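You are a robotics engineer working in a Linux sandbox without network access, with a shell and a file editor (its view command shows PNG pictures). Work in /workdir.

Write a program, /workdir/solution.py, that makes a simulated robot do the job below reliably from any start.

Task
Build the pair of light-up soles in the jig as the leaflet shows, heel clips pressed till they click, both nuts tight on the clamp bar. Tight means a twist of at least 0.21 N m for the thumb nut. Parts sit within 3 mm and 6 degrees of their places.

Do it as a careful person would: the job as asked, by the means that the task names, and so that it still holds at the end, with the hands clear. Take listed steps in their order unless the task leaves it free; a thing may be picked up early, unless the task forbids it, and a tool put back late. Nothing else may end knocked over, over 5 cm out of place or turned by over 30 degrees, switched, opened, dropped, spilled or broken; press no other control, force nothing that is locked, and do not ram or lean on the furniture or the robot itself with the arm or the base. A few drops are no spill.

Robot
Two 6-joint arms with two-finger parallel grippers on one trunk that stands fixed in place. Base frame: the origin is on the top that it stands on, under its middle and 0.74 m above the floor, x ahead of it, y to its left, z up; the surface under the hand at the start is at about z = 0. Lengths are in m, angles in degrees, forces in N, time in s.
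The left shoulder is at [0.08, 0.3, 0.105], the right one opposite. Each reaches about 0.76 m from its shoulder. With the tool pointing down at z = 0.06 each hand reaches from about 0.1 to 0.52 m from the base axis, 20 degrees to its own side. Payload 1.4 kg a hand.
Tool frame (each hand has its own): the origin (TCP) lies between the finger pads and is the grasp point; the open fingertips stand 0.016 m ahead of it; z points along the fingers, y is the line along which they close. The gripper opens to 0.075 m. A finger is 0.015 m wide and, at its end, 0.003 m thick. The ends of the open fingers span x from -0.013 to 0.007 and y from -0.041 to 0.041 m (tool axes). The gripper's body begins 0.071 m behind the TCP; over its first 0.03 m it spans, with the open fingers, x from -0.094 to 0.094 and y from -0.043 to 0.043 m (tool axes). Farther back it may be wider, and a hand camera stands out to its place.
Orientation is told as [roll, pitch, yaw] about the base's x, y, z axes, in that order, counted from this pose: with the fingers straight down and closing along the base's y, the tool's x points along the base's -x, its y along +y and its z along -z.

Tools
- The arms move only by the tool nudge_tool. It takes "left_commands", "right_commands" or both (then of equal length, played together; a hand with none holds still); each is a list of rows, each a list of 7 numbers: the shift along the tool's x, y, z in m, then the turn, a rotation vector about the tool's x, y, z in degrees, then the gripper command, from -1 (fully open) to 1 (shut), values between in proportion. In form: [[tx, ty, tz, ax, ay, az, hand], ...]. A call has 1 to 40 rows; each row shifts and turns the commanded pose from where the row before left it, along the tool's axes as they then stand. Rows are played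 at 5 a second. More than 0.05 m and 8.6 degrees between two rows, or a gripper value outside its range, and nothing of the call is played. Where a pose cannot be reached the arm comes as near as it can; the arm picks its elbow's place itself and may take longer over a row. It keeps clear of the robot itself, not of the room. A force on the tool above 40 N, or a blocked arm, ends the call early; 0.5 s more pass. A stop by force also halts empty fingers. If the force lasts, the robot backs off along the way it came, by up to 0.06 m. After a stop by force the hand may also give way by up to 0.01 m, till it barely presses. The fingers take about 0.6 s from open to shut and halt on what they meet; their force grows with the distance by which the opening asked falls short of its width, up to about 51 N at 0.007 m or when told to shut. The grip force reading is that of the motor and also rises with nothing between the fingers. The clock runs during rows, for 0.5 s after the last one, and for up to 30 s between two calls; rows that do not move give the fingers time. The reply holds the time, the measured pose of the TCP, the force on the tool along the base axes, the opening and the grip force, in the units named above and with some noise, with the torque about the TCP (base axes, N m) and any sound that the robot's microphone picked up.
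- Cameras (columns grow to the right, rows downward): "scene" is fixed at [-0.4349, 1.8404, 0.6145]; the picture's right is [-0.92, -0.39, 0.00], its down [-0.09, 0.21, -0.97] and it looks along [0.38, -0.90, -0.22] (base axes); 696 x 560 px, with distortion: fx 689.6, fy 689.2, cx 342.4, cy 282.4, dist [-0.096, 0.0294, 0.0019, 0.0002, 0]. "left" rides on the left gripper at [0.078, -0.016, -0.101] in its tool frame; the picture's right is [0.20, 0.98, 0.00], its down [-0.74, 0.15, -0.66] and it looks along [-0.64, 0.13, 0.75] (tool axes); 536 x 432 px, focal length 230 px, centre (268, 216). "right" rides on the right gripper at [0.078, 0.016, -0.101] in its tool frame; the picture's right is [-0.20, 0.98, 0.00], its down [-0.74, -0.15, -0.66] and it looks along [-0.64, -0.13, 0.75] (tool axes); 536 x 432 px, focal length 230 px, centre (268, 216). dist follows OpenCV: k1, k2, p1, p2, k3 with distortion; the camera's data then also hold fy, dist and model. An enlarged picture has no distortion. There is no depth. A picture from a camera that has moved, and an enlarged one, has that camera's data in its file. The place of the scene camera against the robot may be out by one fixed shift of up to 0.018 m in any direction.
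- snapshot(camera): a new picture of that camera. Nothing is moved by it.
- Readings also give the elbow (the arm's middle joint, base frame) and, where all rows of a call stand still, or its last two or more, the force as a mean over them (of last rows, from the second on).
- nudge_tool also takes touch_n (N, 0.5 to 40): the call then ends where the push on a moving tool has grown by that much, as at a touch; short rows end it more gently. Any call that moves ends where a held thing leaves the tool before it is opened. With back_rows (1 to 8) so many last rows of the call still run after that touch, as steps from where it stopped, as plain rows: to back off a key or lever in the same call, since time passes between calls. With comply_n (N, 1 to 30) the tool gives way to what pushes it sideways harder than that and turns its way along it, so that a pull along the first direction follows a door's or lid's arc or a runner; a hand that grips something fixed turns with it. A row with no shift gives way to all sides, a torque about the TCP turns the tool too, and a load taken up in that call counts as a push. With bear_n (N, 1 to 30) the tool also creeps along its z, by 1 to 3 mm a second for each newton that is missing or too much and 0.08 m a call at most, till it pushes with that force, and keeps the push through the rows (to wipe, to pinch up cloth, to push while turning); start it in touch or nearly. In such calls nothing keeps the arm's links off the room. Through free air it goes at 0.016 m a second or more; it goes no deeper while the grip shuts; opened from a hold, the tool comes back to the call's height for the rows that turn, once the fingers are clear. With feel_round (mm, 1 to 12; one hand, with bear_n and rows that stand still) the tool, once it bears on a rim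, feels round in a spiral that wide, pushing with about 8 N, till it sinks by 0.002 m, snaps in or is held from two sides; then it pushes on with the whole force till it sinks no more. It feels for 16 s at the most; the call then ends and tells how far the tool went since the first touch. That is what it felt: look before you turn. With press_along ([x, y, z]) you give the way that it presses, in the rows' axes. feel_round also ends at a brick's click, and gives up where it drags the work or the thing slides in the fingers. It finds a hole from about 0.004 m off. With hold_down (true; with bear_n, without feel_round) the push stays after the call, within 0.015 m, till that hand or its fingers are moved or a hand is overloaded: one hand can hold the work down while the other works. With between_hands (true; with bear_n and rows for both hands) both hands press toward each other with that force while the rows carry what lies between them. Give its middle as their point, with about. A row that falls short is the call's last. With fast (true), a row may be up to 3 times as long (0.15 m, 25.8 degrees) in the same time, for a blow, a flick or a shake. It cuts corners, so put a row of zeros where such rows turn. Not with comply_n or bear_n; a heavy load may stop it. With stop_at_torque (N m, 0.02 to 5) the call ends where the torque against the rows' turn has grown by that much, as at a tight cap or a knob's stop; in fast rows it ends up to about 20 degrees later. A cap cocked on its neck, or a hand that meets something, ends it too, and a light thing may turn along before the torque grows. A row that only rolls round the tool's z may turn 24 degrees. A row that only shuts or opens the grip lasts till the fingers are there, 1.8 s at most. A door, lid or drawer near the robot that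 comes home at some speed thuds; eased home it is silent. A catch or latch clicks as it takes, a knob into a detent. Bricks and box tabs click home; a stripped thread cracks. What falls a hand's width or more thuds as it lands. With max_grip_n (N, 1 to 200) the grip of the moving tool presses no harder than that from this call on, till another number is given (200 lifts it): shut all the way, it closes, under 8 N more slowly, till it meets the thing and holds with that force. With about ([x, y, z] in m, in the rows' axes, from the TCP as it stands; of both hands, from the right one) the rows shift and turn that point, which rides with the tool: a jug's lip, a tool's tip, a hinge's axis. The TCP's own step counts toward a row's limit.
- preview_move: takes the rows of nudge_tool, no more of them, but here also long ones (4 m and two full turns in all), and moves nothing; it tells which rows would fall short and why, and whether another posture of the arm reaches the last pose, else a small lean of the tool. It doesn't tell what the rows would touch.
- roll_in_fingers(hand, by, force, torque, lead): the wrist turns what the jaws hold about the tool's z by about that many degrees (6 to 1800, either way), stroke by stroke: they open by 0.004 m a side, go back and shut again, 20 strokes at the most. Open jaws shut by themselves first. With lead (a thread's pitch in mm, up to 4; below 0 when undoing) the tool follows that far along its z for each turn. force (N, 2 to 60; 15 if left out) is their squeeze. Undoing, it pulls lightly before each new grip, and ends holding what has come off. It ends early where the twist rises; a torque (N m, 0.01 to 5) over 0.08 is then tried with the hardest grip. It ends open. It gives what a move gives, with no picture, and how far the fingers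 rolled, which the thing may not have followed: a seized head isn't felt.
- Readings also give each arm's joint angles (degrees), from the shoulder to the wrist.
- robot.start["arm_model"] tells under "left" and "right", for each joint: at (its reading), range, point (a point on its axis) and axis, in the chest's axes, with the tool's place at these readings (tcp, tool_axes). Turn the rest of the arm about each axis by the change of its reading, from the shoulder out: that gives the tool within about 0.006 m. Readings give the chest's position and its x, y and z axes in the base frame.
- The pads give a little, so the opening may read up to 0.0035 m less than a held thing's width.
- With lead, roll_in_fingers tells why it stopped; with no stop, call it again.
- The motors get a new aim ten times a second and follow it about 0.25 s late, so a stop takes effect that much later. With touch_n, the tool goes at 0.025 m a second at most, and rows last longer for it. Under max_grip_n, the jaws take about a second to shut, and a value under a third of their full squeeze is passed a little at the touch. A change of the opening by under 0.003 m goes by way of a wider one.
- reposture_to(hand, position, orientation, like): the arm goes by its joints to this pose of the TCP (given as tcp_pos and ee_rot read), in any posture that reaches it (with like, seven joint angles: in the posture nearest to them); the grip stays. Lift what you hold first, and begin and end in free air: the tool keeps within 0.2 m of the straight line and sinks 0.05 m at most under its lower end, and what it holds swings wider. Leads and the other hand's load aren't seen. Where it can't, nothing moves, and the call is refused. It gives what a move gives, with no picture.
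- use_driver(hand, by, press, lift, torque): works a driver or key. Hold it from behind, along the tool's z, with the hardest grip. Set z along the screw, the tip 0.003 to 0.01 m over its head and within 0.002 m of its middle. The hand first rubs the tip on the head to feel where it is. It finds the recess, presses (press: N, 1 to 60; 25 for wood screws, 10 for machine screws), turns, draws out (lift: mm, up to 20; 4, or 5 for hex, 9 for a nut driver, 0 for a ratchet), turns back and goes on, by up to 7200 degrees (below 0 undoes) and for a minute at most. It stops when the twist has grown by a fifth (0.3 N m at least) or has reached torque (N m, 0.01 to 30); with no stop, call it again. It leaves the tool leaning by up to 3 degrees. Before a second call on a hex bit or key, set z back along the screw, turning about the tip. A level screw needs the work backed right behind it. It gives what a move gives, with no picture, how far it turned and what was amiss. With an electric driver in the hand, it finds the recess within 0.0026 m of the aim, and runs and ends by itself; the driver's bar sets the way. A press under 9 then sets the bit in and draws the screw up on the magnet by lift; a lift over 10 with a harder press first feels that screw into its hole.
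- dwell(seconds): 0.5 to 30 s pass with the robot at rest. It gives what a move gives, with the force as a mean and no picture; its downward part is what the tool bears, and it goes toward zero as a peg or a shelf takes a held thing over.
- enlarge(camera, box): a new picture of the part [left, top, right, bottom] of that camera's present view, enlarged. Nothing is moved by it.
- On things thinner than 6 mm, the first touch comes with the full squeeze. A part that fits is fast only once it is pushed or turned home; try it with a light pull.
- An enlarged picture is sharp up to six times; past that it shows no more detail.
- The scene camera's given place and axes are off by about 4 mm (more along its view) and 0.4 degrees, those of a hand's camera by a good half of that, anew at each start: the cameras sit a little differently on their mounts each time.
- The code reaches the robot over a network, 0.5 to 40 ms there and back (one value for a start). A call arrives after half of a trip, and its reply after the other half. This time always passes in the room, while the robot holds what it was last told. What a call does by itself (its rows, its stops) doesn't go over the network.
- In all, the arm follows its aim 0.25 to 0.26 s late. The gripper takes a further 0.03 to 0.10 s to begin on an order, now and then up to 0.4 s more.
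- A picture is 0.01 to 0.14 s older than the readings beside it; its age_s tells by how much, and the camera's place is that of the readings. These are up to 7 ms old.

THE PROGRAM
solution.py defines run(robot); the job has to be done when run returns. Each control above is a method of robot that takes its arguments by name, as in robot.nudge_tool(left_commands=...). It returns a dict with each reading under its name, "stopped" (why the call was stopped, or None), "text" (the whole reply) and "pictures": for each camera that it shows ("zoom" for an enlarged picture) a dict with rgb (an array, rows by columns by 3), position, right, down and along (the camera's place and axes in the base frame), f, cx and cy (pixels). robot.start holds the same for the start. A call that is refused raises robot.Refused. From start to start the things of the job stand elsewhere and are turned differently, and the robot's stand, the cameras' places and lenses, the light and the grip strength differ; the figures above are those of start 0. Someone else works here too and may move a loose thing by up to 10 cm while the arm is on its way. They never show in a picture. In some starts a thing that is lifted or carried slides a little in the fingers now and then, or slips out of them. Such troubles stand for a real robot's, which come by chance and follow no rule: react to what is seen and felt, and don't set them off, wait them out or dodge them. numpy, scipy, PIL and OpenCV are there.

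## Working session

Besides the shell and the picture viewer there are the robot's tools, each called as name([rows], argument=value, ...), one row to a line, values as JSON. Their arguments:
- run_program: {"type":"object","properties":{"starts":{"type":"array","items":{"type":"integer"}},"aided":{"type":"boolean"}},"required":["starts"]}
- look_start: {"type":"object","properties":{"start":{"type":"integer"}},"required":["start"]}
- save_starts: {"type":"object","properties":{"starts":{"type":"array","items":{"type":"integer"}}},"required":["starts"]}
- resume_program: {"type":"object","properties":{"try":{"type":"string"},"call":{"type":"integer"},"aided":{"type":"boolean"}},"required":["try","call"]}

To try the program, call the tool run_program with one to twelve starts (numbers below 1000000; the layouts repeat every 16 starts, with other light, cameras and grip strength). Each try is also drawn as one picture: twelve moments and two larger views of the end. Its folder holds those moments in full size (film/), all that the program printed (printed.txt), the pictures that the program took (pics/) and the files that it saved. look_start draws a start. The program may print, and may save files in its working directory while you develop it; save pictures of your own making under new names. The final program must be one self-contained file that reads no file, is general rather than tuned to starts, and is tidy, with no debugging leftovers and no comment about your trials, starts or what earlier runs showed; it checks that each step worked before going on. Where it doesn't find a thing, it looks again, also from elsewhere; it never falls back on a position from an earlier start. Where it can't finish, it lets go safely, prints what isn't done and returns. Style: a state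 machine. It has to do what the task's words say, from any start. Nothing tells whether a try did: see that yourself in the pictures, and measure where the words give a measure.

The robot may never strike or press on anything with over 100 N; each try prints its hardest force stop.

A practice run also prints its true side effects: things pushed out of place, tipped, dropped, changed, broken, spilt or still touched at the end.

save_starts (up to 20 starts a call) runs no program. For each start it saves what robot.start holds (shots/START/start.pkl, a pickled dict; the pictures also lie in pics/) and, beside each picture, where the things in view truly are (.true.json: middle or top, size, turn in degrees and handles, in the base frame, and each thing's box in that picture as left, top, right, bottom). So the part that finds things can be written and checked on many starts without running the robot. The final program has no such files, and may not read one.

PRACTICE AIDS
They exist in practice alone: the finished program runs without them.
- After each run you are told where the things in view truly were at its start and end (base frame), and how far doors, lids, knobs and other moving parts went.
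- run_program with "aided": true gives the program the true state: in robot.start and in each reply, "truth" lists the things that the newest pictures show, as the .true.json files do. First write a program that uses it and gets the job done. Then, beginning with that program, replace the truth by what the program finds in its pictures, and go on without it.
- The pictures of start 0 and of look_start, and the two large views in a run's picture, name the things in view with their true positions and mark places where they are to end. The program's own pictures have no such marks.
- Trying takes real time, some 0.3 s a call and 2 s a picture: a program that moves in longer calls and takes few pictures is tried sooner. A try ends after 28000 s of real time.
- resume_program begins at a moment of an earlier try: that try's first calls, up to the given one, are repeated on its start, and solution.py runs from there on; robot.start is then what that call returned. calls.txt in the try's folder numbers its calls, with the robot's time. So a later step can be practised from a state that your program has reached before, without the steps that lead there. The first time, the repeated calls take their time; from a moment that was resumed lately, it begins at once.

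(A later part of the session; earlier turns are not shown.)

```bash
cd /workdir; cat src/e_hand.py src/f_scene.py src/g_bench.py
```

```text
ONE_STEP = np.repeat([8 * MM, 4 * DEG], 3)


class Trouble(Exception):
    """A step did not work out; the state machine decides how to go on."""


def finger_sections(gap):
    """Corners of the slices of both fingers, from the tips back, in the grip frame."""
    slices = [(0, 6, 3), (14, 19, 5.5), (27, 30, 7.6), (68, 70, 26), (80, 80, 30)]
    return [np.array([[(x, side * (gap / MM / 2 + y), z) for x in (-5.8, far) for y in (-1, thick)]
                      for z, far, thick in slices]) * MM for side in (1, -1)]


@functools.lru_cache(maxsize=200)
def hand_points(gap):
    """Points spread over the outside of a hand and its camera, in the grip frame."""
    points, shares = [], np.linspace(0, 1, 8)[:, None, None]
    for slices in finger_sections(gap + 3 * MM):
        for low, high in zip(slices, slices[1:]):
            for corners in np.linspace(low, high, 3, endpoint=False):
                points += list(corners[:2] + shares * (corners[2:] - corners[:2]))
    body = [(x, y, z) for x in (-10, 25, 60, 98) for y in (-65, -20, 20, 65) for z in (87, 160)]
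    camera = [(x, y, z) for x, z in ((-97, 103), (-111, 121)) for y in (-42, -20, 0, 20, 42)]
    return np.vstack(points + [np.array(body + camera) * MM])


def told_pose(shot):
    axes = np.transpose([shot["right"], shot["down"], shot["along"]])
    return pose(nearest_rotation(axes), shot["position"])


class View:
    """Pictures that a hand took from one place."""

    def __init__(self, hand, joints):
        self.hand, self.joints, self.pictures = hand, joints, []

    @property
    def frame(self):
        return self.hand.calibration.true_frame(self.joints)

    @property
    def camera(self):
        return self.frame @ self.hand.mount


class Hand:
    """One arm with its gripper and camera. Poses given to it and by it are true ones."""

    def __init__(self, robot, name):
        self.robot, self.name, self.side = robot, name, 1 if name == "left" else -1
        self.linkage = Linkage(robot.start, name)
        self.calibration = Calibration(self.linkage)
        self.opening, self.bench = WIDE_OPEN, np.array([80.0, 120.0, 130.0])
        self.load = self.hold = None
        self.sounds = ""
        self.read(robot.start)
        self.aim = self.reading
        self.mount = self.told_mount = inverse(self.reading) @ told_pose(robot.start["pictures"][name])

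    def read(self, reply):
        angles = Rotation.from_euler("xyz", reply[self.name + "_ee_rot"], degrees=True)
        self.reading = pose(angles.as_matrix() @ TOOL_DOWN, reply[self.name + "_tcp_pos"]) @ GRIP
        self.joints = self.linkage.joints_at(self.reading)
        self.gap = reply[self.name + "_finger_gap"]
        self.force = np.array(reply[self.name + "_ft_force"])
        self.twist = reply[self.name + "_torque"][2]
        self.sounds += reply.get("heard") or ""
        return reply

    @property
    def frame(self):
        return self.calibration.true_frame(self.joints)

    @property
    def facing(self):
        """The yaw of the hand when its wrist is not rolled."""
        return self.joints[0] * self.linkage.senses[0]

    @property
    def foot(self):
        return apply(self.calibration.anchor, self.linkage.foot)

    def reading_for(self, frame):
        return self.linkage.chain(self.calibration.joints_for(frame))[0]

    def rows_to(self, aims):
        """The rows of a call that leads through some motor poses."""
        rows, grip = [], np.clip(1 - 2 * self.opening / WIDE_OPEN, -1, 1)
        for before, aim in zip([self.aim] + aims, aims):
            step = GRIP @ inverse(before) @ aim @ inverse(GRIP)
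            rows.append([float(value) for value in (*step[:3, 3], *turn_vector(step) / DEG, grip)])
        return {self.name + "_commands": rows}

    def play(self, aims, rest=0, **options):
        """Sends the hand through motor poses in one call and gives the reply."""
        reply = self.read(self.robot.nudge_tool(**self.rows_to(aims + aims[-1:] * rest), **options))
        self.aim = aims[-1]
        lag = difference(self.aim, self.reading)
        yielded = reply["stopped"] or "bear_n" in options or "comply_n" in options
        if yielded or "out of reach" in reply["text"]:
            self.aim = self.reading
        elif not options:
            self.aim = moved(self.aim, 0.25 * lag)
        return reply

    def follow(self, path, pace, rest):
        """Plays a dense path of motor poses, easing in and out, at `pace` metres a row."""
        steps = np.array([difference(a, b) for a, b in zip(path, path[1:])])
        lengths = np.maximum(np.linalg.norm(steps[:, :3], axis=1) / pace,
                             np.linalg.norm(steps[:, 3:], axis=1) / min(7 * DEG, pace * 4))
        marks = np.r_[0, np.cumsum(lengths + 1e-9)]
        count = int(marks[-1] * 1.2) + 2
        speeds = np.minimum(np.minimum(np.arange(count), np.arange(count)[::-1]) + 0.7, 2.5)
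        speeds = np.ones(count) if count < 14 else speeds
        aims = []
        for mark in np.cumsum(speeds) / speeds.sum() * marks[-1]:
            i = min(np.searchsorted(marks, mark) - 1, len(steps) - 1)
            aims.append(moved(path[i], steps[i] * (mark - marks[i]) / (marks[i + 1] - marks[i])))
        for first in range(0, count, 36):
            reply = self.play(aims[first:first + 36], rest if first + 36 >= count else 0)
            if reply["stopped"]:
                raise Trouble(f"the {self.name} arm was stopped: {reply['stopped']}")
        if not self.is_near(path[-1]) and np.linalg.norm(self.force) < 8:
            miss = difference(self.reading, path[-1]).clip(-2 * ONE_STEP, 2 * ONE_STEP)
            self.play([moved(self.aim, miss / 2), moved(self.aim, miss)], rest=2)
        if not self.is_near(path[-1]):
            raise Trouble(f"the {self.name} arm did not get to its goal")

    def is_near(self, aim):
        miss = difference(aim, self.reading)
        return np.linalg.norm(miss[:3]) < 15 * MM and np.linalg.norm(miss[3:]) < 7 * DEG

    def travel(self, *frames, pace=30 * MM, rest=2):
        """Goes through poses by even turns of the joints."""
        joints, path = self.linkage.joints_at(self.aim), [self.aim]
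        for frame in frames:
            goal = self.calibration.joints_for(frame)
            count = int(np.abs(goal - joints).max() / (4 * DEG)) + 1
            path += [self.linkage.chain(joints + (goal - joints) * (i + 1) / count)[0]
                     for i in range(count)]
            joints = goal
        self.follow(path, pace, rest)

    def slide(self, *frames, pace=12 * MM, rest=1):
        """Goes through poses on straight lines."""
        self.follow([self.aim] + [self.reading_for(frame) for frame in frames], pace, rest)

    def settle(self, frame, level, height, angle=0.5 * DEG, tries=6):
        """Edges the hand to a pose against the joints' friction, asking less with each try."""
        for leeway in 1 + np.arange(tries) / 5:
            miss = difference(self.frame, frame)
            errors = np.linalg.norm(miss[:2]), abs(miss[2]), np.linalg.norm(miss[3:])
            if np.all(errors < leeway * np.array([level, height, angle])):
                return
            self.play([moved(self.aim, 0.8 * miss.clip(-ONE_STEP, ONE_STEP))], rest=1)

    def press(self, force, rows=4, **options):
        """Lets the hand creep along its fingers till it bears on something."""
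        for _ in range(4):
            reply = self.play([self.aim] * rows, bear_n=force, **options)
            if reply["stopped"]:
                raise Trouble(f"the {self.name} arm was stopped: {reply['stopped']}")
            if options or self.force @ self.reading[:3, 2] > 0.5 * force:
                break
        return reply

    def wiggle(self, radius, sway, force):
        """Bears on something and circles once, so that a part on a rim finds its way in."""
        angles = np.pi + np.arange(9) * np.pi / 4
        steps = [[radius * np.cos(a), radius * np.sin(a), 0, 0, 0, sway * np.sin(2 * a)] for a in angles]
        self.play([moved(self.aim, step) for step in steps] + [self.aim], bear_n=force)

    def roll_to(self, yaw, centre, step, **options):
        """Rolls about an upright axis, `step` a row. Tells whether the call was stopped."""
        sweep = wrap(yaw - self.facing) - wrap(yaw_of(self.frame) - self.facing)
        shares = np.linspace(1, 0, int(abs(sweep) / step) + 2)[1:37]
        aims = [self.reading_for(flat_pose(*centre, yaw - share * sweep)) for share in shares]
        return bool(self.play(aims, **options)["stopped"])

    def release(self, gap):
        """Takes the weight off the load and lets go of it."""
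        self.play([self.aim @ flat_pose(0, 0, 2 * MM)])
        self.open(gap)
        self.load = None

    def open(self, gap):
        self.opening = min(gap, WIDE_OPEN)
        self.play([self.aim] * 2)

    def shut(self, force=200):
        self.opening = 0.0
        self.play([self.aim] * 2, max_grip_n=force)

    def picture(self, shot):
        picture = Picture(shot, self.bench)
        to_camera = inverse(self.mount)
        for slices in finger_sections(self.gap):
            for low, high in zip(slices, slices[1:]):
                picture.cover(apply(to_camera, np.vstack([low, high])), 0.006)
        body = [(x, y, z) for x in (-14, 100) for y in (-75, 75) for z in (75, 120)]
        picture.cover(apply(to_camera, np.array(body) * MM), 0.01)
        return picture

    def view(self):
        shot = self.robot.snapshot(camera=self.name)["pictures"][self.name]
        colour = bench_colour(shot["rgb"])
        self.bench = self.bench if colour is None else colour
        view = View(self, self.linkage.joints_at(told_pose(shot) @ inverse(self.told_mount)))
        view.pictures.append(self.picture(shot))
        return view

    def enlarge(self, view, points):
        """Adds an enlarged picture of some points to a view that was just taken."""
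        wide = view.pictures[0]
        pixels = wide.project(apply(inverse(view.camera), points)).clip(0, wide.size)
        size = wide.size * np.clip(((np.ptp(pixels, axis=0) + 24) / wide.size).max(), 0.2, 1)
        corner = np.clip((pixels.min(0) + pixels.max(0) - size) / 2, 0, wide.size - size)
        box = [int(value) for value in (*corner, *(corner + size))]
        view.pictures.append(
            self.picture(self.robot.enlarge(camera=self.name, box=box)["pictures"]["zoom"]))

    def find_mount(self, views):
        """Learns where the camera truly sits from where it sees the open fingers."""
        pivot, steps = inverse(self.told_mount), []
        for view in views:
            picture = copy.copy(view.pictures[0])
            picture.free = np.ones_like(picture.free)
            fit = fit_edges([picture], [(SHAPES["fingers", 0], pivot)], pivot,
                            [3 * MM] * 3 + [0.15 * DEG] * 3, 5 * MM)
            steps.append(np.r_[fit.support, fit.step])
        best = sorted(steps, key=lambda step: -step[0])[:max(3, len(steps) // 3)]
        self.mount = inverse(pivot @ moved(np.eye(4), np.median(best, 0)[1:]))

    def polar(self, swing, reach, height, lean=0.0):
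        """A pose given from the arm's foot; `swing` counts outward, away from the other arm."""
        return (flat_pose(*self.foot, self.side * swing)
                @ pose(turn([0, -lean, 0]), (reach, 0, height)))

    def clears_itself(self, frame):
        """Whether the hand can come down to a pose without meeting its own arm."""
        if np.linalg.norm((frame @ [0, 0, 0.13, 1])[:2] - self.foot[:2]) > 0.19:
            return True
        outside = shifted(frame, unit((frame[:3, 3] - self.foot) * [1, 1, 0]) * 0.1)
        frames = [outside, frame @ flat_pose(0, 0, 45 * MM), shifted(frame, -3 * MM * frame[:3, 0]), frame]
        rows = self.rows_to([self.reading_for(frame) for frame in frames])
        return "robot's body" not in self.robot.preview_move(**rows)["text"]

    def within_reach(self, frame):
        """The pose, leant and rolled back as little as the joints' limits ask for."""
        outward = unit((frame[:3, 3] - self.foot) * [1, 1, 0])
        roll = self.linkage.solve(frame)[0][5] * self.linkage.senses[5]
        for rolled in (frame, frame @ flat_pose(0, 0, 0, np.clip(roll, -100 * DEG, 100 * DEG) - roll)):
            leant = np.array([moved(rolled, np.r_[0, 0, 0, np.cross(outward, UP) * lean])
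                              for lean in sorted(np.arange(-20, 50, 2) * DEG, key=abs)])
            reached = self.calibration.room(leant) > 1.5 * DEG
            if reached.any():
                return leant[reached.argmax()]
        raise Trouble(f"the {self.name} arm cannot reach {frame[:3, 3].round(2)}")

    def outline(self):
        """Points on the hand and on what it holds, in the grip frame."""
        points = hand_points(round(max(self.gap, self.opening), 3))
        if self.load is None:
            return points
        edges = self.load.shape.edges[::4, :3] * [MM, MM, 0]
        return np.vstack([points, apply(self.hold, edges)])

    def raised(self, frame, height):
        """The pose drawn back along the fingers till hand and load are at a height."""
        for _ in range(2):
            rise = max(0.0, height - apply(frame, self.outline())[:, 2].min())
            frame = self.within_reach(shifted(frame, frame[:3, 2] * rise / frame[2, 2]))
        return frame

    def drawn_in(self, frame):
        outward = (frame[:3, 3] - self.foot) * [1, 1, 0]
        return self.within_reach(shifted(frame, unit(outward) * min(0, 0.3 - np.linalg.norm(outward))))

    def swept(self, frames):
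        """Points that hand and load pass on the way through some poses."""
        joints = [self.linkage.solve(inverse(self.calibration.anchor) @ frame)[0] for frame in frames]
        path = [self.calibration.anchor @ self.linkage.chain(between)[0]
                for start, end in zip(joints, joints[1:])
                for between in np.linspace(start, end, int(np.abs(end - start).max() / (2 * DEG)) + 2)]
        outline = self.outline()
        return np.vstack([apply(frame, outline) for frame in path])


# ------------------------------------------------------------------------------------ the bench

STAND_TOP = 18 * MM
SOLES = ("outsole", "midsole", "insole")
SYMMETRY = {"light module": np.pi, "arch shank": np.pi, "gel pad": np.pi, "clamp bar": np.pi,
            "thumb nut": 10 * DEG}
COUNTS = {"jig": 1, "outsole": 2, "midsole": 2, "insole": 2, "clamp bar": 1, "light module": 2,
          "arch shank": 2, "gel pad": 2, "heel clip": 2, "thumb nut": 2}
SIGHTINGS = {"outsole": 3, "midsole": 3, "clamp bar": 2, "jig": 4, "insole": 1, "heel clip": 1,
             "gel pad": 1, "light module": 1, "arch shank": 1, "thumb nut": 1}


class Thing:
    """A part or the jig. Once a part is built in, it has a `base` and a `seat`: its pose on it."""

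    def __init__(self, name, side, frame, merit=0.0):
        self.name, self.side, self.frame, self.merit = name, side, frame, merit
        self.shape, self.lies_level = SHAPES[name, side], True
        self.base = self.seat = None
        self.failures = collections.Counter()

    def corners(self, frame=None):
        outline = self.shape.outline * MM
        points = [np.c_[outline, np.full(len(outline), z)] for z in (0, self.shape.height)]
        return apply(self.frame if frame is None else frame, np.vstack(points))

    def distance(self, point):
        return np.linalg.norm(self.frame[:2, 3] - point[:2])

    def matches(self, other):
        turned = wrap(yaw_of(self.frame) - yaw_of(other.frame), SYMMETRY.get(self.name, 2 * np.pi))
        return (self.name, self.side) == (other.name, other.side) and abs(turned) < 20 * DEG


def sides_of(name):
    return (1, -1) if name in SOLES else (0,)


def level_of(name, frame):
    """The height of what a loose thing lies on."""
    return STAND_TOP if name == "insole" and frame[2, 3] > STAND_TOP / 2 else 0.0


def shown_share(view, thing):
    points = apply(inverse(view.camera) @ thing.frame, thing.shape.edges[:, :3] * MM)
    return view.pictures[0].shows(view.pictures[0].project(points)).mean()


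def measure(view, thing, reach, shifts=()):
    """Fits a loose thing to a view, starting from its pose; gives the fit and the pose seen."""
    tilt = np.clip(2 * np.sqrt(view.hand.calibration.spread[3, 3]), 1.5 * DEG, 4 * DEG)
    tilt = tilt if thing.lies_level else 10 * DEG
    start = inverse(view.camera) @ thing.frame
    doubt = [10 * MM, 10 * MM, 0.15 * tilt - 2 * MM, tilt, tilt, 8 * DEG]
    fit = fit_with_care(view.pictures, [(thing.shape, start)], start, doubt, reach, shifts=shifts)
    return fit, view.hand.mount @ fit.frame


def take_in(view, thing, fit, seen):
    """Lets a thing that lies level teach the arm, and notes where it is."""
    calibration, level = view.hand.calibration, level_of(thing.name, view.frame @ seen)
    thing.lies_level = calibration.learn(view.joints, seen, fit.spread, level, thing)
    thing.frame = calibration.place(thing, level) if thing.lies_level else view.frame @ seen
    thing.merit = fit.support


def recognise(view, name, centre, leeway, level=0.0, sides=None, axis=None):
    """The best sighting (thing, fit, pose seen) of a kind of thing near a point, or None."""
    picture, camera, trials = view.pictures[0], view.camera, []
    period = SYMMETRY.get(name, 2 * np.pi)
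    for side in sides or sides_of(name):
        shape = SHAPES[name, side]
        step = np.clip(7 * MM / shape.radius, 3 * DEG, 10 * DEG)
        angles = np.arange(0, period, step)
        if axis is not None:
            angles = angles[np.abs(wrap(angles - axis, np.pi)) < 13 * DEG]
        matches = match_outline(picture, camera, shape, centre, level, leeway, angles)
        score, frame = max(matches, key=lambda match: match[0])
        trials.append((score, side, frame))
        turned = [match for match in matches if abs(wrap(yaw_of(match[1]) - yaw_of(frame))) > 2]
        if turned and (name in SOLES or name == "jig"):
            score, frame = max(turned, key=lambda match: match[0])
            trials.append((score, side, frame))
    sightings = []
    for score, side, frame in trials:
        thing = Thing(name, side, frame)
        if score > 0.25 and shown_share(view, thing) > 0.5:
            fit, seen = measure(view, thing, 7 * MM if thing.shape.radius > 50 * MM else 3 * MM)
            if 0.45 < fit.support < 0.93:
                thing.frame = flat_pose(*(view.frame @ seen)[:2, 3], level, yaw_of(view.frame @ seen))
                fit, seen = max((fit, seen), measure(view, thing, 4 * MM), key=lambda pair: pair[0].support)
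            sightings.append((thing, fit, seen))
    best = max(sightings, key=lambda sighting: sighting[1].support, default=None)
    return best if best and best[1].support > 0.7 else None


def rim_of(pixels):
    """The pixels that lie just around a patch."""
    return (pixels[:, None] + 2 * np.array([(1, 1), (1, -1), (-1, 1), (-1, -1)])).reshape(-1, 2)


def candidates(view, name, level, bench_around):
    """Where a kind of thing may lie in a view: distance, middle and direction of its length."""
    picture, camera, shape = view.pictures[0], view.camera, SHAPES[name, sides_of(name)[0]]
    height = level + shape.height * 0.7
    for pixels, around in blobs(picture, shape.colour):
        points = on_plane(picture, camera, pixels[::1 + len(pixels) // 3000], height)[:, :2]
        centre, size, angle = cv2.minAreaRect(points.astype(np.float32))
        distance = np.linalg.norm(centre - camera[:2, 3])
        fits = 1.1 < max(size) / shape.radius < 2.4 + 20 * MM / shape.radius
        whole, large = picture.shows(rim_of(pixels), 1).all(), shape.radius > 50 * MM
        if distance < 0.42 and fits and around >= bench_around and (whole or large):
            slender = large and max(size) > 1.7 * min(size) and name != "jig"
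            axis = (angle + 90 * (size[1] > size[0])) * DEG if slender else None
            yield distance + 0.2 * (not whole), np.array(centre), axis


def find_all(views, name, repeats, level, bench_around=0.25):
    """The things of a kind that some views show, each measured in the best few of them."""
    shape, things, tried = SHAPES[name, sides_of(name)[0]], [], []
    near = min(shape.radius + 10 * MM, 35 * MM)
    ranked = [(*candidate, view) for view in views
              for candidate in candidates(view, name, level, bench_around)]
    for _, centre, axis, view in sorted(ranked, key=lambda candidate: candidate[0]):
        tries = [found for place, found in tried if np.linalg.norm(place - centre) < near]
        if sum(tries) >= repeats or len(tries) >= repeats + 3:
            continue
        sighting = recognise(view, name, centre, max(10 * MM, shape.radius / 2), level, axis=axis)
        tried.append((centre, bool(sighting)))
        if sighting:
            thing, fit, seen = sighting
            thing.frame = view.frame @ seen
            known = next((other for other in things if other.distance(thing.frame[:3, 3]) < near), None)
            if known is None:
                take_in(view, thing, fit, seen)
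                things.append(thing)
            elif known.matches(thing):
                view.hand.calibration.learn(view.joints, seen, fit.spread, level, known)
                known.merit = max(known.merit, fit.support)
            elif fit.support > known.merit:
                take_in(view, thing, fit, seen)
                things[things.index(known)] = thing
    return things


def join_worlds(hand, own, common):
    """Shifts and turns one arm's world so that its things fall on those the other arm saw."""
    pairs = [(thing, other) for thing in own for other in common
             if thing.matches(other) and thing.distance(other.frame[:3, 3]) < 50 * MM
             and thing.lies_level and other.lies_level]
    if len(pairs) < 2:
        return
    source, goal = (np.array([complex(*pair[k].frame[:2, 3]) for pair in pairs]) for k in (0, 1))
    weights = np.ones(len(pairs))
    for _ in range(5):
        start, end = np.average(source, weights=weights), np.average(goal, weights=weights)
        spin = unit_phase(np.sum(weights * (goal - end) * np.conj(source - start)) + 0.003)
        weights = 1 / (1 + (np.abs(end + spin * (source - start) - goal) / (3 * MM)) ** 2)
    shift = end - spin * start
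    hand.calibration.anchor = flat_pose(shift.real, shift.imag, 0, np.angle(spin))
    for thing in own:
        thing.frame = hand.calibration.anchor @ thing.frame


def unit_phase(number):
    return number / abs(number)


class Bench:
    """The things of the job and a height map of what else stands on the bench."""
    CELL, CORNER, CELLS = 3 * MM, np.array([-0.05, -1.05]), (310, 700)
    CLUTTER, LEAFLET_SLOPE, LEAFLET_TOP = 50 * MM, 1.5, 0.26

    def __init__(self, things, views):
        self.things = things
        self.jig = next(thing for thing in things if thing.name == "jig")
        grid = self.CORNER + np.stack(np.indices(self.CELLS), -1) * self.CELL
        hidden = np.ones(self.CELLS, np.uint8)
        for view in views:
            picture = view.pictures[0]
            points = apply(inverse(view.camera), np.dstack([grid, np.zeros(self.CELLS)]))
            pixels = picture.project(points).clip(-99, 9000).astype(np.float32)
            bare = cv2.erode(picture.bare & picture.free, np.ones((3, 3)))
            close = (points[..., 2] > 0.03) & (np.linalg.norm(points, axis=2) < 0.55)
            hidden[close & (cv2.remap(bare, pixels, None, cv2.INTER_NEAREST) > 0)] = 0
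        for thing in things:
            self.paint(hidden, thing.corners(), 0, margin=12 * MM)
        hidden = cv2.morphologyEx(hidden, cv2.MORPH_OPEN, np.ones((3, 3)))
        self.fixed = hidden.astype(np.float32) * self.CLUTTER
        behind = grid - self.jig.frame[:2, 3]
        sheet = cv2.morphologyEx(hidden, cv2.MORPH_OPEN, np.ones((21, 21)))
        sheet = cv2.dilate(sheet, np.ones((13, 13))) & hidden
        sheet &= (behind[..., 0] > 0.1) & (np.abs(behind[..., 1]) < 0.35)
        depth = np.cumsum(np.maximum.accumulate(sheet), 0) * self.CELL
        slope = np.minimum(depth * self.LEAFLET_SLOPE + 4 * MM, self.LEAFLET_TOP)
        self.fixed = np.where(depth > 0, slope, self.fixed).astype(np.float32)
        for thing in things:
            self.note_stand(thing)

    def note_stand(self, thing):
        if thing.lies_level and level_of(thing.name, thing.frame) > 0:
            self.paint(self.fixed, thing.corners(), STAND_TOP - 3 * MM, margin=6 * MM)

    def add(self, thing):
        """Takes in a part that was found later on, and may have been charted as clutter."""
        cleared = self.fixed.copy()
        self.paint(cleared, thing.corners(), 0, margin=25 * MM)
        self.fixed = np.where(self.fixed == np.float32(self.CLUTTER), cleared, self.fixed)
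        self.things.append(thing)
        self.note_stand(thing)

    def paint(self, chart, points, value, margin=0.0):
        cells = (points[:, 1::-1] - self.CORNER[::-1]) / self.CELL
        hull = cv2.convexHull(cells.round().astype(np.int32))
        cv2.fillConvexPoly(chart, hull, float(value))
        cv2.polylines(chart, [hull], True, float(value), max(1, int(2 * margin / self.CELL)))

    def heights(self, without=None, margin=0.0):
        """How high things stand over each cell."""
        chart, slabs = self.fixed.copy(), []
        for thing in self.things:
            if thing is not without:
                slabs += [apply(thing.frame, np.c_[loop, np.full(len(loop), top)] * MM)
                          for loop, _, top in thing.shape.layers]
        for slab in sorted(slabs, key=lambda slab: slab[:, 2].max()):
            self.paint(chart, slab, slab[:, 2].max(), margin)
        return np.maximum(chart, self.fixed)

    def look_up(self, chart, points):
        cells = ((points[..., :2] - self.CORNER) / self.CELL).round().astype(int)
        cells = cells.clip(0, np.array(self.CELLS) - 1)
        return chart[cells[..., 0], cells[..., 1]]

    def headroom(self, chart, points):
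        """How far the lowest of some points stays above what stands under it."""
        return (points[..., 2] - self.look_up(chart, points)).min(-1)

    def elbow_room(self, chart):
        """For each cell the distance to the nearest one that is not bare bench."""
        return cv2.distanceTransform((chart <= 0).astype(np.uint8), cv2.DIST_L2, 3) * self.CELL
```

```bash
cd /workdir; cat src/h_plan.py; sed -n 1,270p src/i_job.py
```

```text
# -------------------------------------------------------------------------------------- grasps

BAR_GRIP = 56.0


class Grasp:
    """A way to hold a part: the grip frame in the part's frame.

    A `fine` grasp is good for fitting the part; the others serve only to bring it nearer.
    """

    def __init__(self, place, yaw, lean, width, fine, cost):
        x, y, height = place
        if height > 0:
            height = max(height, 2.5 + 5.5 * abs(np.sin(lean)))
        self.frame = flat_pose(x * MM, y * MM, height * MM, yaw) @ pose(turn([0, -lean, 0]))
        self.width, self.fine, self.label = width * MM, fine, (x, y, yaw)
        self.cost = cost + (lean / (12 * DEG)) ** 2 + 2 * (lean != 0)

    def fits(self, gap):
        """Whether shut fingers with this gap can be holding the part."""
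        return max(self.width - 7 * MM, 0.5 * MM) < gap < self.width + 5 * MM


def off_bench(frame):
    """A pose of the hand, raised if need be so that the fingertips clear the bench."""
    lowest = frame[2, 3] - 6 * MM * abs(frame[2, 0])
    return shifted(frame, max(0.0, 0.6 * MM - lowest) * UP)


def breadth(outline, yaw, offset=0.0):
    """Where fingers that close across `yaw`, `offset` off the middle, meet an outline."""
    ends = np.vstack([outline, outline[:1]]) @ turn([0, 0, yaw])[:2, :2]
    dense = np.vstack([np.linspace(a, b, int(np.linalg.norm(b - a)) + 2) for a, b in zip(ends, ends[1:])])
    across = dense[np.abs(dense[:, 0] - offset) < 5.5, 1]
    return turn([0, 0, yaw])[:2, :2] @ [offset, (across.max() + across.min()) / 2], np.ptp(across)


def grasps_of(name, side):
    outline, grasps = SHAPES[name, side].outline, []

    def add(point, height, yaw, width, fine, cost, steepest):
        for lean in np.r_[0, -10, -20, -28, 8:steepest + 1:4] * DEG:
            grasps.append(Grasp((*point, height), yaw, lean, width, fine and lean == 0, cost))

    def add_pinches(loop, wall, height, cost, steepest):
        for at, along in loop:
            middle = at + wall / 2 * np.array([-along[1], along[0]])
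            for way in (1, -1):
                add(middle, height, np.arctan2(*way * along[::-1]), wall, False, cost, steepest)

    tangents = list(zip(outline, unit(np.gradient(outline, axis=0))))
    if name in SOLES:
        height = {"outsole": 3.0, "midsole": 10.0, "insole": -1.0}[name]
        for offset, yaw in itertools.product((-18, -52, 5), (0, np.pi)):
            point, width = breadth(outline, 0, offset)
            add(point, height, yaw, width, offset == -18, 4 * (offset != -18), 28)
        point, width = breadth(outline, 0, -18)
        wall = {"outsole": 2.6, "midsole": 19.5}.get(name)
        for yaw, flank in itertools.product((0, np.pi), (1, -1) if wall else ()):
            add(point + [0, flank * (width - wall) / 2], height + 2.5, yaw, wall, False, 6, 28)
        if name == "outsole":
            add_pinches(tangents[1::22], wall, height + 2.5, 9, 12)
    elif name == "clamp bar":
        for yaw in (0, np.pi):
            add((-BAR_GRIP * np.cos(yaw), 0), 3.0, yaw, breadth(outline, 0)[1], True, 0, 20)
            for offset in (0, BAR_GRIP * np.cos(yaw), 90, -90):
                add((offset, 0), 3.0, yaw, breadth(outline, 0)[1], False, abs(offset) / 15, 20)
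    elif name == "heel clip":
        point, width = breadth(outline, 0, 12)
        for yaw in (0, np.pi):
            add(point, 7.0, yaw, width, True, 0, 48)
        add_pinches(tangents[6:len(outline) // 2 - 5:3], 2.8, 11.0, 3, 48)
    else:
        for yaw in np.arange(0, 360, 10) * DEG:
            askew = 0 if name == "thumb nut" else abs(wrap(yaw, np.pi / 2)) / DEG
            width = breadth(outline, yaw)[1]
            add((0, 0), 5.5, yaw, width, askew < 1, (askew > 1) * 2 + askew / 6 + width / 10, 48)
    return grasps


GRASPS = {key: grasps_of(*key) for key in SHAPES if key[0] not in ("jig", "fingers")}


class Move:
    """One hand takes a part with a grasp and puts it at `goal`: its seat or a spot on the bench."""

    def __init__(self, hand, thing, grasp, gap, cost):
        self.hand, self.thing, self.grasp, self.gap, self.cost = hand, thing, grasp, gap, cost
        self.goal = self.base = self.seat = None
        self.final = self.on_stud = False


class Planner:
    """Chooses the hand, the grasp and, where one move is not enough, a spot to set a part down."""
    BACK_OFF = pose(None, (0, 0, 18 * MM))

    def __init__(self, bench, hands, main):
        self.bench, self.hands, self.main = bench, hands, main

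    def room(self, hand, frames):
        room = hand.calibration.room
        return np.minimum(room(frames), room(frames @ self.BACK_OFF))

    def free_gap(self, chart, frame, width):
        """How wide the fingers may open at a pose without the hand touching anything; or None."""
        for spare in (18 * MM, 12 * MM, 8 * MM):
            gap = min(width + spare, WIDE_OPEN)
            points = hand_points(gap)
            points = np.vstack([points, points + [0, 0, 25 * MM], points + [0, 0, 50 * MM]])
            if self.bench.headroom(chart, apply(off_bench(frame), points)) > 0:
                return gap
        return None

    def picks(self, hand, thing, chart, grasps):
        """The moves that can begin with one of these grasps, the easiest first."""
        frames = thing.frame @ np.array([grasp.frame for grasp in grasps])
        moves = []
        for grasp, frame, room in zip(grasps, frames, self.room(hand, frames)):
            gap = self.free_gap(chart, frame, grasp.width) if room > 1 * DEG else None
            if gap:
                tight = max(0, 16 - (gap - grasp.width) / MM) / 2 + max(0, 4 - room / DEG)
                cost = grasp.cost + tight + 6 * thing.failures[hand.name, grasp.label]
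                moves.append(Move(hand, thing, grasp, gap, cost))
        moves = sorted(moves, key=lambda move: move.cost)
        able = (move for move in moves if hand.clears_itself(thing.frame @ move.grasp.frame))
        return list(itertools.islice(able, 40))

    def fitting_grasps(self, thing, seat):
        """The fine grasps with which the main hand can put a part on its seat, and in what pose."""
        period, options = SYMMETRY.get(thing.name, 2 * np.pi), []
        goals = np.array([seat @ flat_pose(0, 0, 0, yaw) for yaw in np.arange(0, 6.28, period)])
        for grasp in GRASPS[thing.name, thing.side]:
            if grasp.fine:
                frames = goals @ grasp.frame
                roll = np.abs(self.main.linkage.solve(frames)[0][:, 5])
                room = self.room(self.main, frames)
                strain = roll + 12 * np.maximum(0, 7 * DEG - room)
                strain[(room <= 0) | (roll > 112 * DEG)] = np.inf
                if strain.min() < np.inf:
                    options.append((grasp, goals[strain.argmin()]))
        if not options:
            raise Trouble(f"no hand reaches the place of the {thing.name}")
        return options

    def spots(self, thing, chart):
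        """Poses on bare bench where a part has room, with what speaks against each."""
        space = self.bench.elbow_room(chart)
        centres = np.stack(np.meshgrid(np.arange(0.14, 0.56, 0.016), np.arange(-0.7, 0.71, 0.016)), -1)
        centres = centres[self.bench.look_up(space, centres) > 22 * MM]
        for hand in self.hands:
            centres = centres[np.linalg.norm(centres - hand.foot[:2], axis=1) > 0.2]
        outline = cv2.convexHull((thing.shape.outline * MM).astype(np.float32))[:, 0]
        outline = outline[::1 + len(outline) // 24]
        frames, costs = [], []
        for yaw in np.arange(0, 2 * np.pi, 15 * DEG):
            frame = flat_pose(0, 0, 0, yaw)
            spare = self.bench.look_up(space, centres[:, None] + outline @ frame[:2, :2].T).min(1)
            fits = spare > 8 * MM
            frames.append(np.tile(frame, (fits.sum(), 1, 1)))
            frames[-1][:, :2, 3] = centres[fits]
            costs.append(np.maximum(0, 30 - spare[fits] / MM) / 5)
        return np.concatenate(frames), np.concatenate(costs)

    def set_down(self, moves, options):
        """The best of some moves, bound for a spot from which the main hand can take the part on."""
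        chart = self.bench.heights(without=moves[0].thing)
        spots, costs = self.spots(moves[0].thing, chart)
        onward = [grasp for grasp, _ in options][::1 + len(options) // 5]
        handy = np.array([self.room(self.main, spots @ grasp.frame) > 5 * DEG for grasp in onward])
        middle = np.array([self.bench.jig.frame[0, 3], 0.25 * self.main.foot[1]])
        distances = np.linalg.norm(spots[:, :2, 3] - middle, axis=1)
        costs = costs + np.where(handy.any(0), 6 * distances, 100 + 66 * distances)

        def is_free(spot, grasp):
            return self.free_gap(chart, spot @ grasp.frame, grasp.width) is not None

        choices = []
        for move in moves:
            reached = np.flatnonzero(self.room(move.hand, spots @ move.grasp.frame) > 4 * DEG)
            for i in reached[np.argsort(costs[reached])][:600:3]:
                next_grasps = [grasp for grasp, able in zip(onward, handy[:, i]) if able]
                if is_free(spots[i], move.grasp) and (
                        not next_grasps or any(is_free(spots[i], grasp) for grasp in next_grasps)):
                    move.goal, move.final = spots[i], False
                    choices.append((move.cost + costs[i], move))
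                    break
        if not choices:
            raise Trouble(f"there is no room to set the {moves[0].thing.name} down")
        return min(choices, key=lambda choice: choice[0])[1]

    def plan(self, thing, place):
        """The next move that brings a loose part to its place, or nearer to it."""
        chart = self.bench.heights(without=thing)
        options = self.fitting_grasps(thing, place)
        direct = self.picks(self.main, thing, chart, [grasp for grasp, _ in options])
        if direct and thing.failures[self.main.name, direct[0].grasp.label] < 2:
            direct[0].goal, direct[0].final = dict(options)[direct[0].grasp], True
            return direct[0]
        moves = []
        for hand in self.hands:
            picks = self.picks(hand, thing, chart, GRASPS[thing.name, thing.side])
            moves += picks[:6] + picks[6::4]
        if not moves:
            raise Trouble(f"no hand can take the {thing.name} from where it lies")
        return self.set_down(moves, options)


# ------------------------------------------------------------------------------------- the job

ORDER = ("outsole", "midsole", "light module", "gel pad", "arch shank", "heel clip", "insole",
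         "clamp bar", "thumb nut")
STEPS = [(name, side) for name in ORDER for side in ((0,) if name == "clamp bar" else (1, -1))]
# Heights over a part's seat (mm): where it meets the rim, and under which it has gone in.
ENTRY = {"outsole": (12, 1.5), "midsole": (8, 1.2), "light module": (12, 9.8), "gel pad": (12, 9.8),
         "arch shank": (12, 9.8), "heel clip": (8, 4), "insole": (4, 2.7),
         "clamp bar": (STUD_TOP - POST_TOP, 2), "thumb nut": (16, 11.5)}
SWAY = {"outsole": 1, "midsole": 1, "insole": 1, "clamp bar": 0.7}
SUPPORT = {"outsole": 0.9, "midsole": 0.9, "arch shank": 0.55, "thumb nut": 0.5}
TAMP_AT = {"outsole": (0, 0, 3), "midsole": (14, 0, 20), "insole": (10, 0, 4)}
GAUGED = ("outsole", "midsole", "clamp bar")
NUT_GAP = 43 * MM
TIGHT = 0.4
MOST_TRIES = 16
SURVEY = ((0.15, 0.11, range(75, -61, -45)), (0.23, 0.14, range(-60, 71, 26)),
          (0.33, 0.12, range(80, -61, -20)), (0.44, 0.15, range(-60, 81, 20)))
SECOND_SURVEY = ((0.18, 0.12, range(88, -61, -29)), (0.28, 0.11, range(-50, 91, 20)),
                 (0.39, 0.11, range(90, -51, -20)), (0.49, 0.12, range(-50, 71, 20)))


def stations_of(rings):
    return [(swing * DEG, reach, height) for reach, height, swings in rings for swing in swings]


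class Job:
    """The state machine. Each state is a method that returns the name of the next one."""

    def __init__(self, robot):
        self.robot, self.hands = robot, [Hand(robot, name) for name in HANDS]
        self.bench = self.main = self.planner = self.move = self.busy = self.lost = None
        self.built, self.tries, self.state = {}, collections.Counter(), "survey"
        self.tamped = False

    def advance(self):
        """Runs the present state and gives the next one."""
        try:
            return getattr(self, self.state)()
        except (Trouble, self.robot.Refused) as trouble:
            print(f"{self.state}: {trouble}")
            self.tries[self.step] += 1
            if self.state in ("give_up", "finish"):
                return None
            return "recover" if self.tries[self.step] < MOST_TRIES else "give_up"

    @property
    def step(self):
        return next((step for step in STEPS if step not in self.built), None)

    def seat_of(self, name, side):
        """What a part rests on, and the part's pose on it."""
        jig = self.bench.jig
        if name == "outsole":
            return jig, flat_pose(0, side * SLOT * MM, (PLATE_TOP + 0.3) * MM)
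        if name == "clamp bar":
            return jig, flat_pose(STUD[0] * MM, 0, POST_TOP * MM, np.pi / 2)
        if name == "thumb nut":
            return jig, flat_pose(STUD[0] * MM, side * STUD[1] * MM, BAR_TOP * MM)
        if name == "midsole":
            return self.built["outsole", side], flat_pose(0, 0, 3.2 * MM)
        if name in POCKETS:
            place = (POCKETS[name][0], -0.5 * side, MIDSOLE_TOP - 12)
        else:
            place = (0, 0, MIDSOLE_TOP) if name == "insole" else (-66.2, -0.45 * side, MIDSOLE_TOP - 7.3)
        return self.built["midsole", side], pose(None, np.array(place) * MM)

    # ------------------------------------------------------------------------------- moving about

    def park(self, hand):
        goal = hand.within_reach(hand.polar(60 * DEG, 0.2, 0.15))
        self.go(hand, goal) if self.bench else hand.travel(goal)

    def use(self, hand):
        """Gets the other hand out of the way."""
        if self.busy not in (None, hand):
            self.park(self.busy)
        self.busy = hand

    def go(self, hand, goal):
        """Takes the lowest way to a pose that keeps hand and load clear of everything."""
        chart, routes = self.bench.heights(hand.load, margin=12 * MM), []
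        for height in np.array([45, 65, 85, 110]) * MM:
            start, end = hand.raised(hand.frame, height), hand.raised(goal, height)
            for route in ([start, end], [start, hand.drawn_in(start), hand.drawn_in(end), end]):
                routes.append((self.bench.headroom(chart, hand.swept(route)), route))
            if max(room for room, _ in routes) > 15 * MM:
                break
        route = max(routes, key=lambda entry: min(entry[0], 15 * MM))[1]
        hand.travel(*route, goal)

    def back_off(self, hand, distance):
        hand.slide(hand.within_reach(hand.frame @ flat_pose(0, 0, distance)), pace=8 * MM)

    # ------------------------------------------------------------------------------------ looking

    def look(self, hand, points):
        view = hand.view()
        hand.enlarge(view, points)
        return view

    def sweep(self, hand, stations):
        """Takes a picture from each of some places over the bench."""
        views = []
        for station in stations:
            goal = hand.within_reach(hand.polar(*station))
            if not self.bench:
                hand.travel(goal, pace=40 * MM)
            elif self.bench.headroom(self.bench.heights(), apply(goal, hand.outline())) > 10 * MM:
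                self.go(hand, goal)
            views.append(hand.view())
        return views

    def lookouts(self):
        """Hands, with places to look from: around a lost part first, then over the whole bench."""
        hands = self.hands
        if self.lost:
            hands = sorted(hands, key=lambda hand: self.lost.distance(hand.foot))
            x, y, _ = self.lost.frame[:3, 3] - hands[0].foot
            swing, reach = hands[0].side * np.arctan2(y, x), np.hypot(x, y)
            for ahead, asides in ((0.0, [0]), (-0.08, [-0.07, 0.07]), (0.05, [0.08, -0.08])):
                yield hands[0], [(swing + aside / reach, np.clip(reach + ahead, 0.15, 0.49), 0.11)
                                 for aside in asides]
        for hand in hands:
            yield hand, stations_of(SECOND_SURVEY)

    def gauge_load(self, view):
        """Measures how the part sits in the fingers."""
        hand, to_camera = view.hand, inverse(view.hand.mount)
        fit = fit_with_care(view.pictures, [(hand.load.shape, to_camera @ hand.hold)], to_camera,
                            [5 * MM, 1 * MM, 1.2 * MM, 1 * DEG, 4 * DEG, 2 * DEG], 3 * MM,
                            shifts=[(slid, 0) for slid in (0, 3, -3, 6, -6, 9, -9)])
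        if fit.support < 0.65:
            raise Trouble(f"the {hand.load.name} does not sit right in the fingers")
        hand.hold = hand.mount @ fit.frame @ hand.hold

    def gauge(self, view, things, doubt, reach, shifts=()):
        """Fits things in the jig as one, minding what hides them.

        Gives the fit and the pose in which the first of them is seen.
        """
        hand, to_camera = view.hand, inverse(view.camera)
        bodies = [(thing.shape, to_camera @ thing.frame) for thing in things]
        others = [(other.shape, to_camera @ other.frame) for other in self.bench.things
                  if other not in (*things, hand.load) and other.distance(self.bench.jig.frame[:3, 3]) < 0.25]
        if hand.load:
            others.append((hand.load.shape, inverse(hand.mount) @ hand.hold))
        fit = fit_with_care(view.pictures, bodies, bodies[0][1],
                            np.array(doubt) * ([MM] * 3 + [DEG] * 3), reach, others, shifts)
        return fit, view.camera @ fit.frame

    def restack(self):
        for thing in self.built.values():
            thing.frame = thing.base.frame @ thing.seat

    def gauge_jig(self, view):
        """Measures where the jig stands as seen from here."""
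        jig = self.bench.jig
        stack = [thing for thing in self.built.values() if thing.name in GAUGED]
        fit, frame = self.gauge(view, [jig] + stack, [3, 3, 1.5, 0.4, 0.4, 0.6], 5 * MM)
        if fit.support < 0.6:
            raise Trouble("the jig does not look as it should")
        seen = inverse(view.frame) @ frame
        view.hand.calibration.learn(view.joints, seen, fit.spread, 0.0, jig)
        jig.frame = view.frame @ seen
        self.restack()

    def gauge_part(self, view, thing):
        """Measures where a built-in part lies within its play."""
        fit, frame = self.gauge(view, [thing], [1.5, 1.5, 0.4, 0.2, 0.2, 1.5], 3 * MM)
        if fit.support < 0.6:
            raise Trouble(f"the {thing.name} in the jig does not look as it should")
        self.note_seat(thing, frame)

    def note_seat(self, thing, frame):
        seat = inverse(thing.base.frame) @ frame
        thing.seat = flat_pose(*seat[:2, 3], thing.seat[2, 3], yaw_of(seat))
        self.restack()

    def gauge_base(self, view):
        self.gauge_jig(view)
        if self.move.base.name == "midsole" and self.move.thing.name != "insole":
            self.gauge_part(view, self.move.base)

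    def spot(self, view, thing):
        """Measures a loose part anew where it is expected. Tells whether it is there."""
        fit, seen = measure(view, thing, 5 * MM, NEARBY)
        if fit.support < 0.9:
            level = level_of(thing.name, thing.frame)
            second = recognise(view, thing.name, thing.frame[:2, 3], 15 * MM, level, (thing.side,))
            if second and second[1].support > fit.support:
                _, fit, seen = second
        if fit.support < 0.75:
            return False
        take_in(view, thing, fit, seen)
        view.hand.calibration.forget(thing)
        return True

    # --------------------------------------------------------------------------- states: fetching

    def survey(self):
        """Each hand looks the bench over, finds the parts and learns its own errors from them."""
        for hand in self.hands:
            self.park(hand)
        views, found = {}, {}
        for hand in self.hands:
            views[hand] = self.sweep(hand, stations_of(SURVEY))
            hand.travel(hand.drawn_in(hand.frame))
            self.park(hand)
            hand.find_mount(views[hand])
            found[hand] = [thing for name, repeats in SIGHTINGS.items() for thing in
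                           find_all(views[hand], name, repeats, STAND_TOP * (name == "insole"))]
            for thing in found[hand]:
                if thing.lies_level:
                    thing.frame = hand.calibration.place(thing, thing.frame[2, 3])
            for landmark in list(hand.calibration.landmarks):
                if landmark.name != "jig":
                    hand.calibration.forget(landmark)
        jigs = [(thing.distance(hand.foot), i) for i, hand in enumerate(self.hands)
                for thing in found[hand] if thing.name == "jig"]
        if not jigs:
            raise Trouble("the jig is nowhere to be seen")
        self.main, helper = self.hands[min(jigs)[1]], self.hands[1 - min(jigs)[1]]
        join_worlds(helper, found[helper], found[self.main])
        things = []
        sightings = [(thing.merit - thing.distance(hand.foot), thing)
                     for hand in self.hands for thing in found[hand]]
        for _, thing in sorted(sightings, key=lambda sighting: -sighting[0]):
            kin = [other for other in things if other.name == thing.name]
            if len(kin) < COUNTS[thing.name] and all(
                    other.distance(thing.frame[:3, 3]) > 25 * MM for other in kin):
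                things.append(thing)
        self.bench = Bench(things, sum(views.values(), []))
        self.planner = Planner(self.bench, [self.main, helper], self.main)
        return "choose"

    def choose(self):
        """Picks the part for the next step and plans its move."""
        if self.step is None:
            return "finish"
        self.tries[self.step] += 1
        if self.tries[self.step] > MOST_TRIES:
            return "give_up"
        name, side = self.step
        base, seat = self.seat_of(name, side)
        place, self.move = base.frame @ seat, None
        loose = [thing for thing in self.bench.things
                 if thing.name == name and thing.base is None and thing.side in (0, side)]
        if self.lost or not loose:
            return "search"
        thing = min(loose, key=lambda thing: thing.distance(place[:3, 3]))
        self.move = self.planner.plan(thing, place)
        self.move.base, self.move.seat = base, inverse(base.frame) @ self.move.goal
        return "approach"

    def search(self):
        """Looks for a part that was moved, has slipped from the fingers or was overlooked."""
        name, side = self.step
        kin = [thing for thing in self.bench.things if thing.name == name and thing is not self.lost]
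        for hand, stations in self.lookouts():
            self.use(hand)
            hand.opening = WIDE_OPEN
            views, found = self.sweep(hand, stations), []
            for level in (0.0, STAND_TOP, 2 * STAND_TOP):
                found += find_all(views, name, 1, level, bench_around=0.0)
            for thing in found:
                hand.calibration.forget(thing)
            found = [thing for thing in found if thing.side in (0, side)
```

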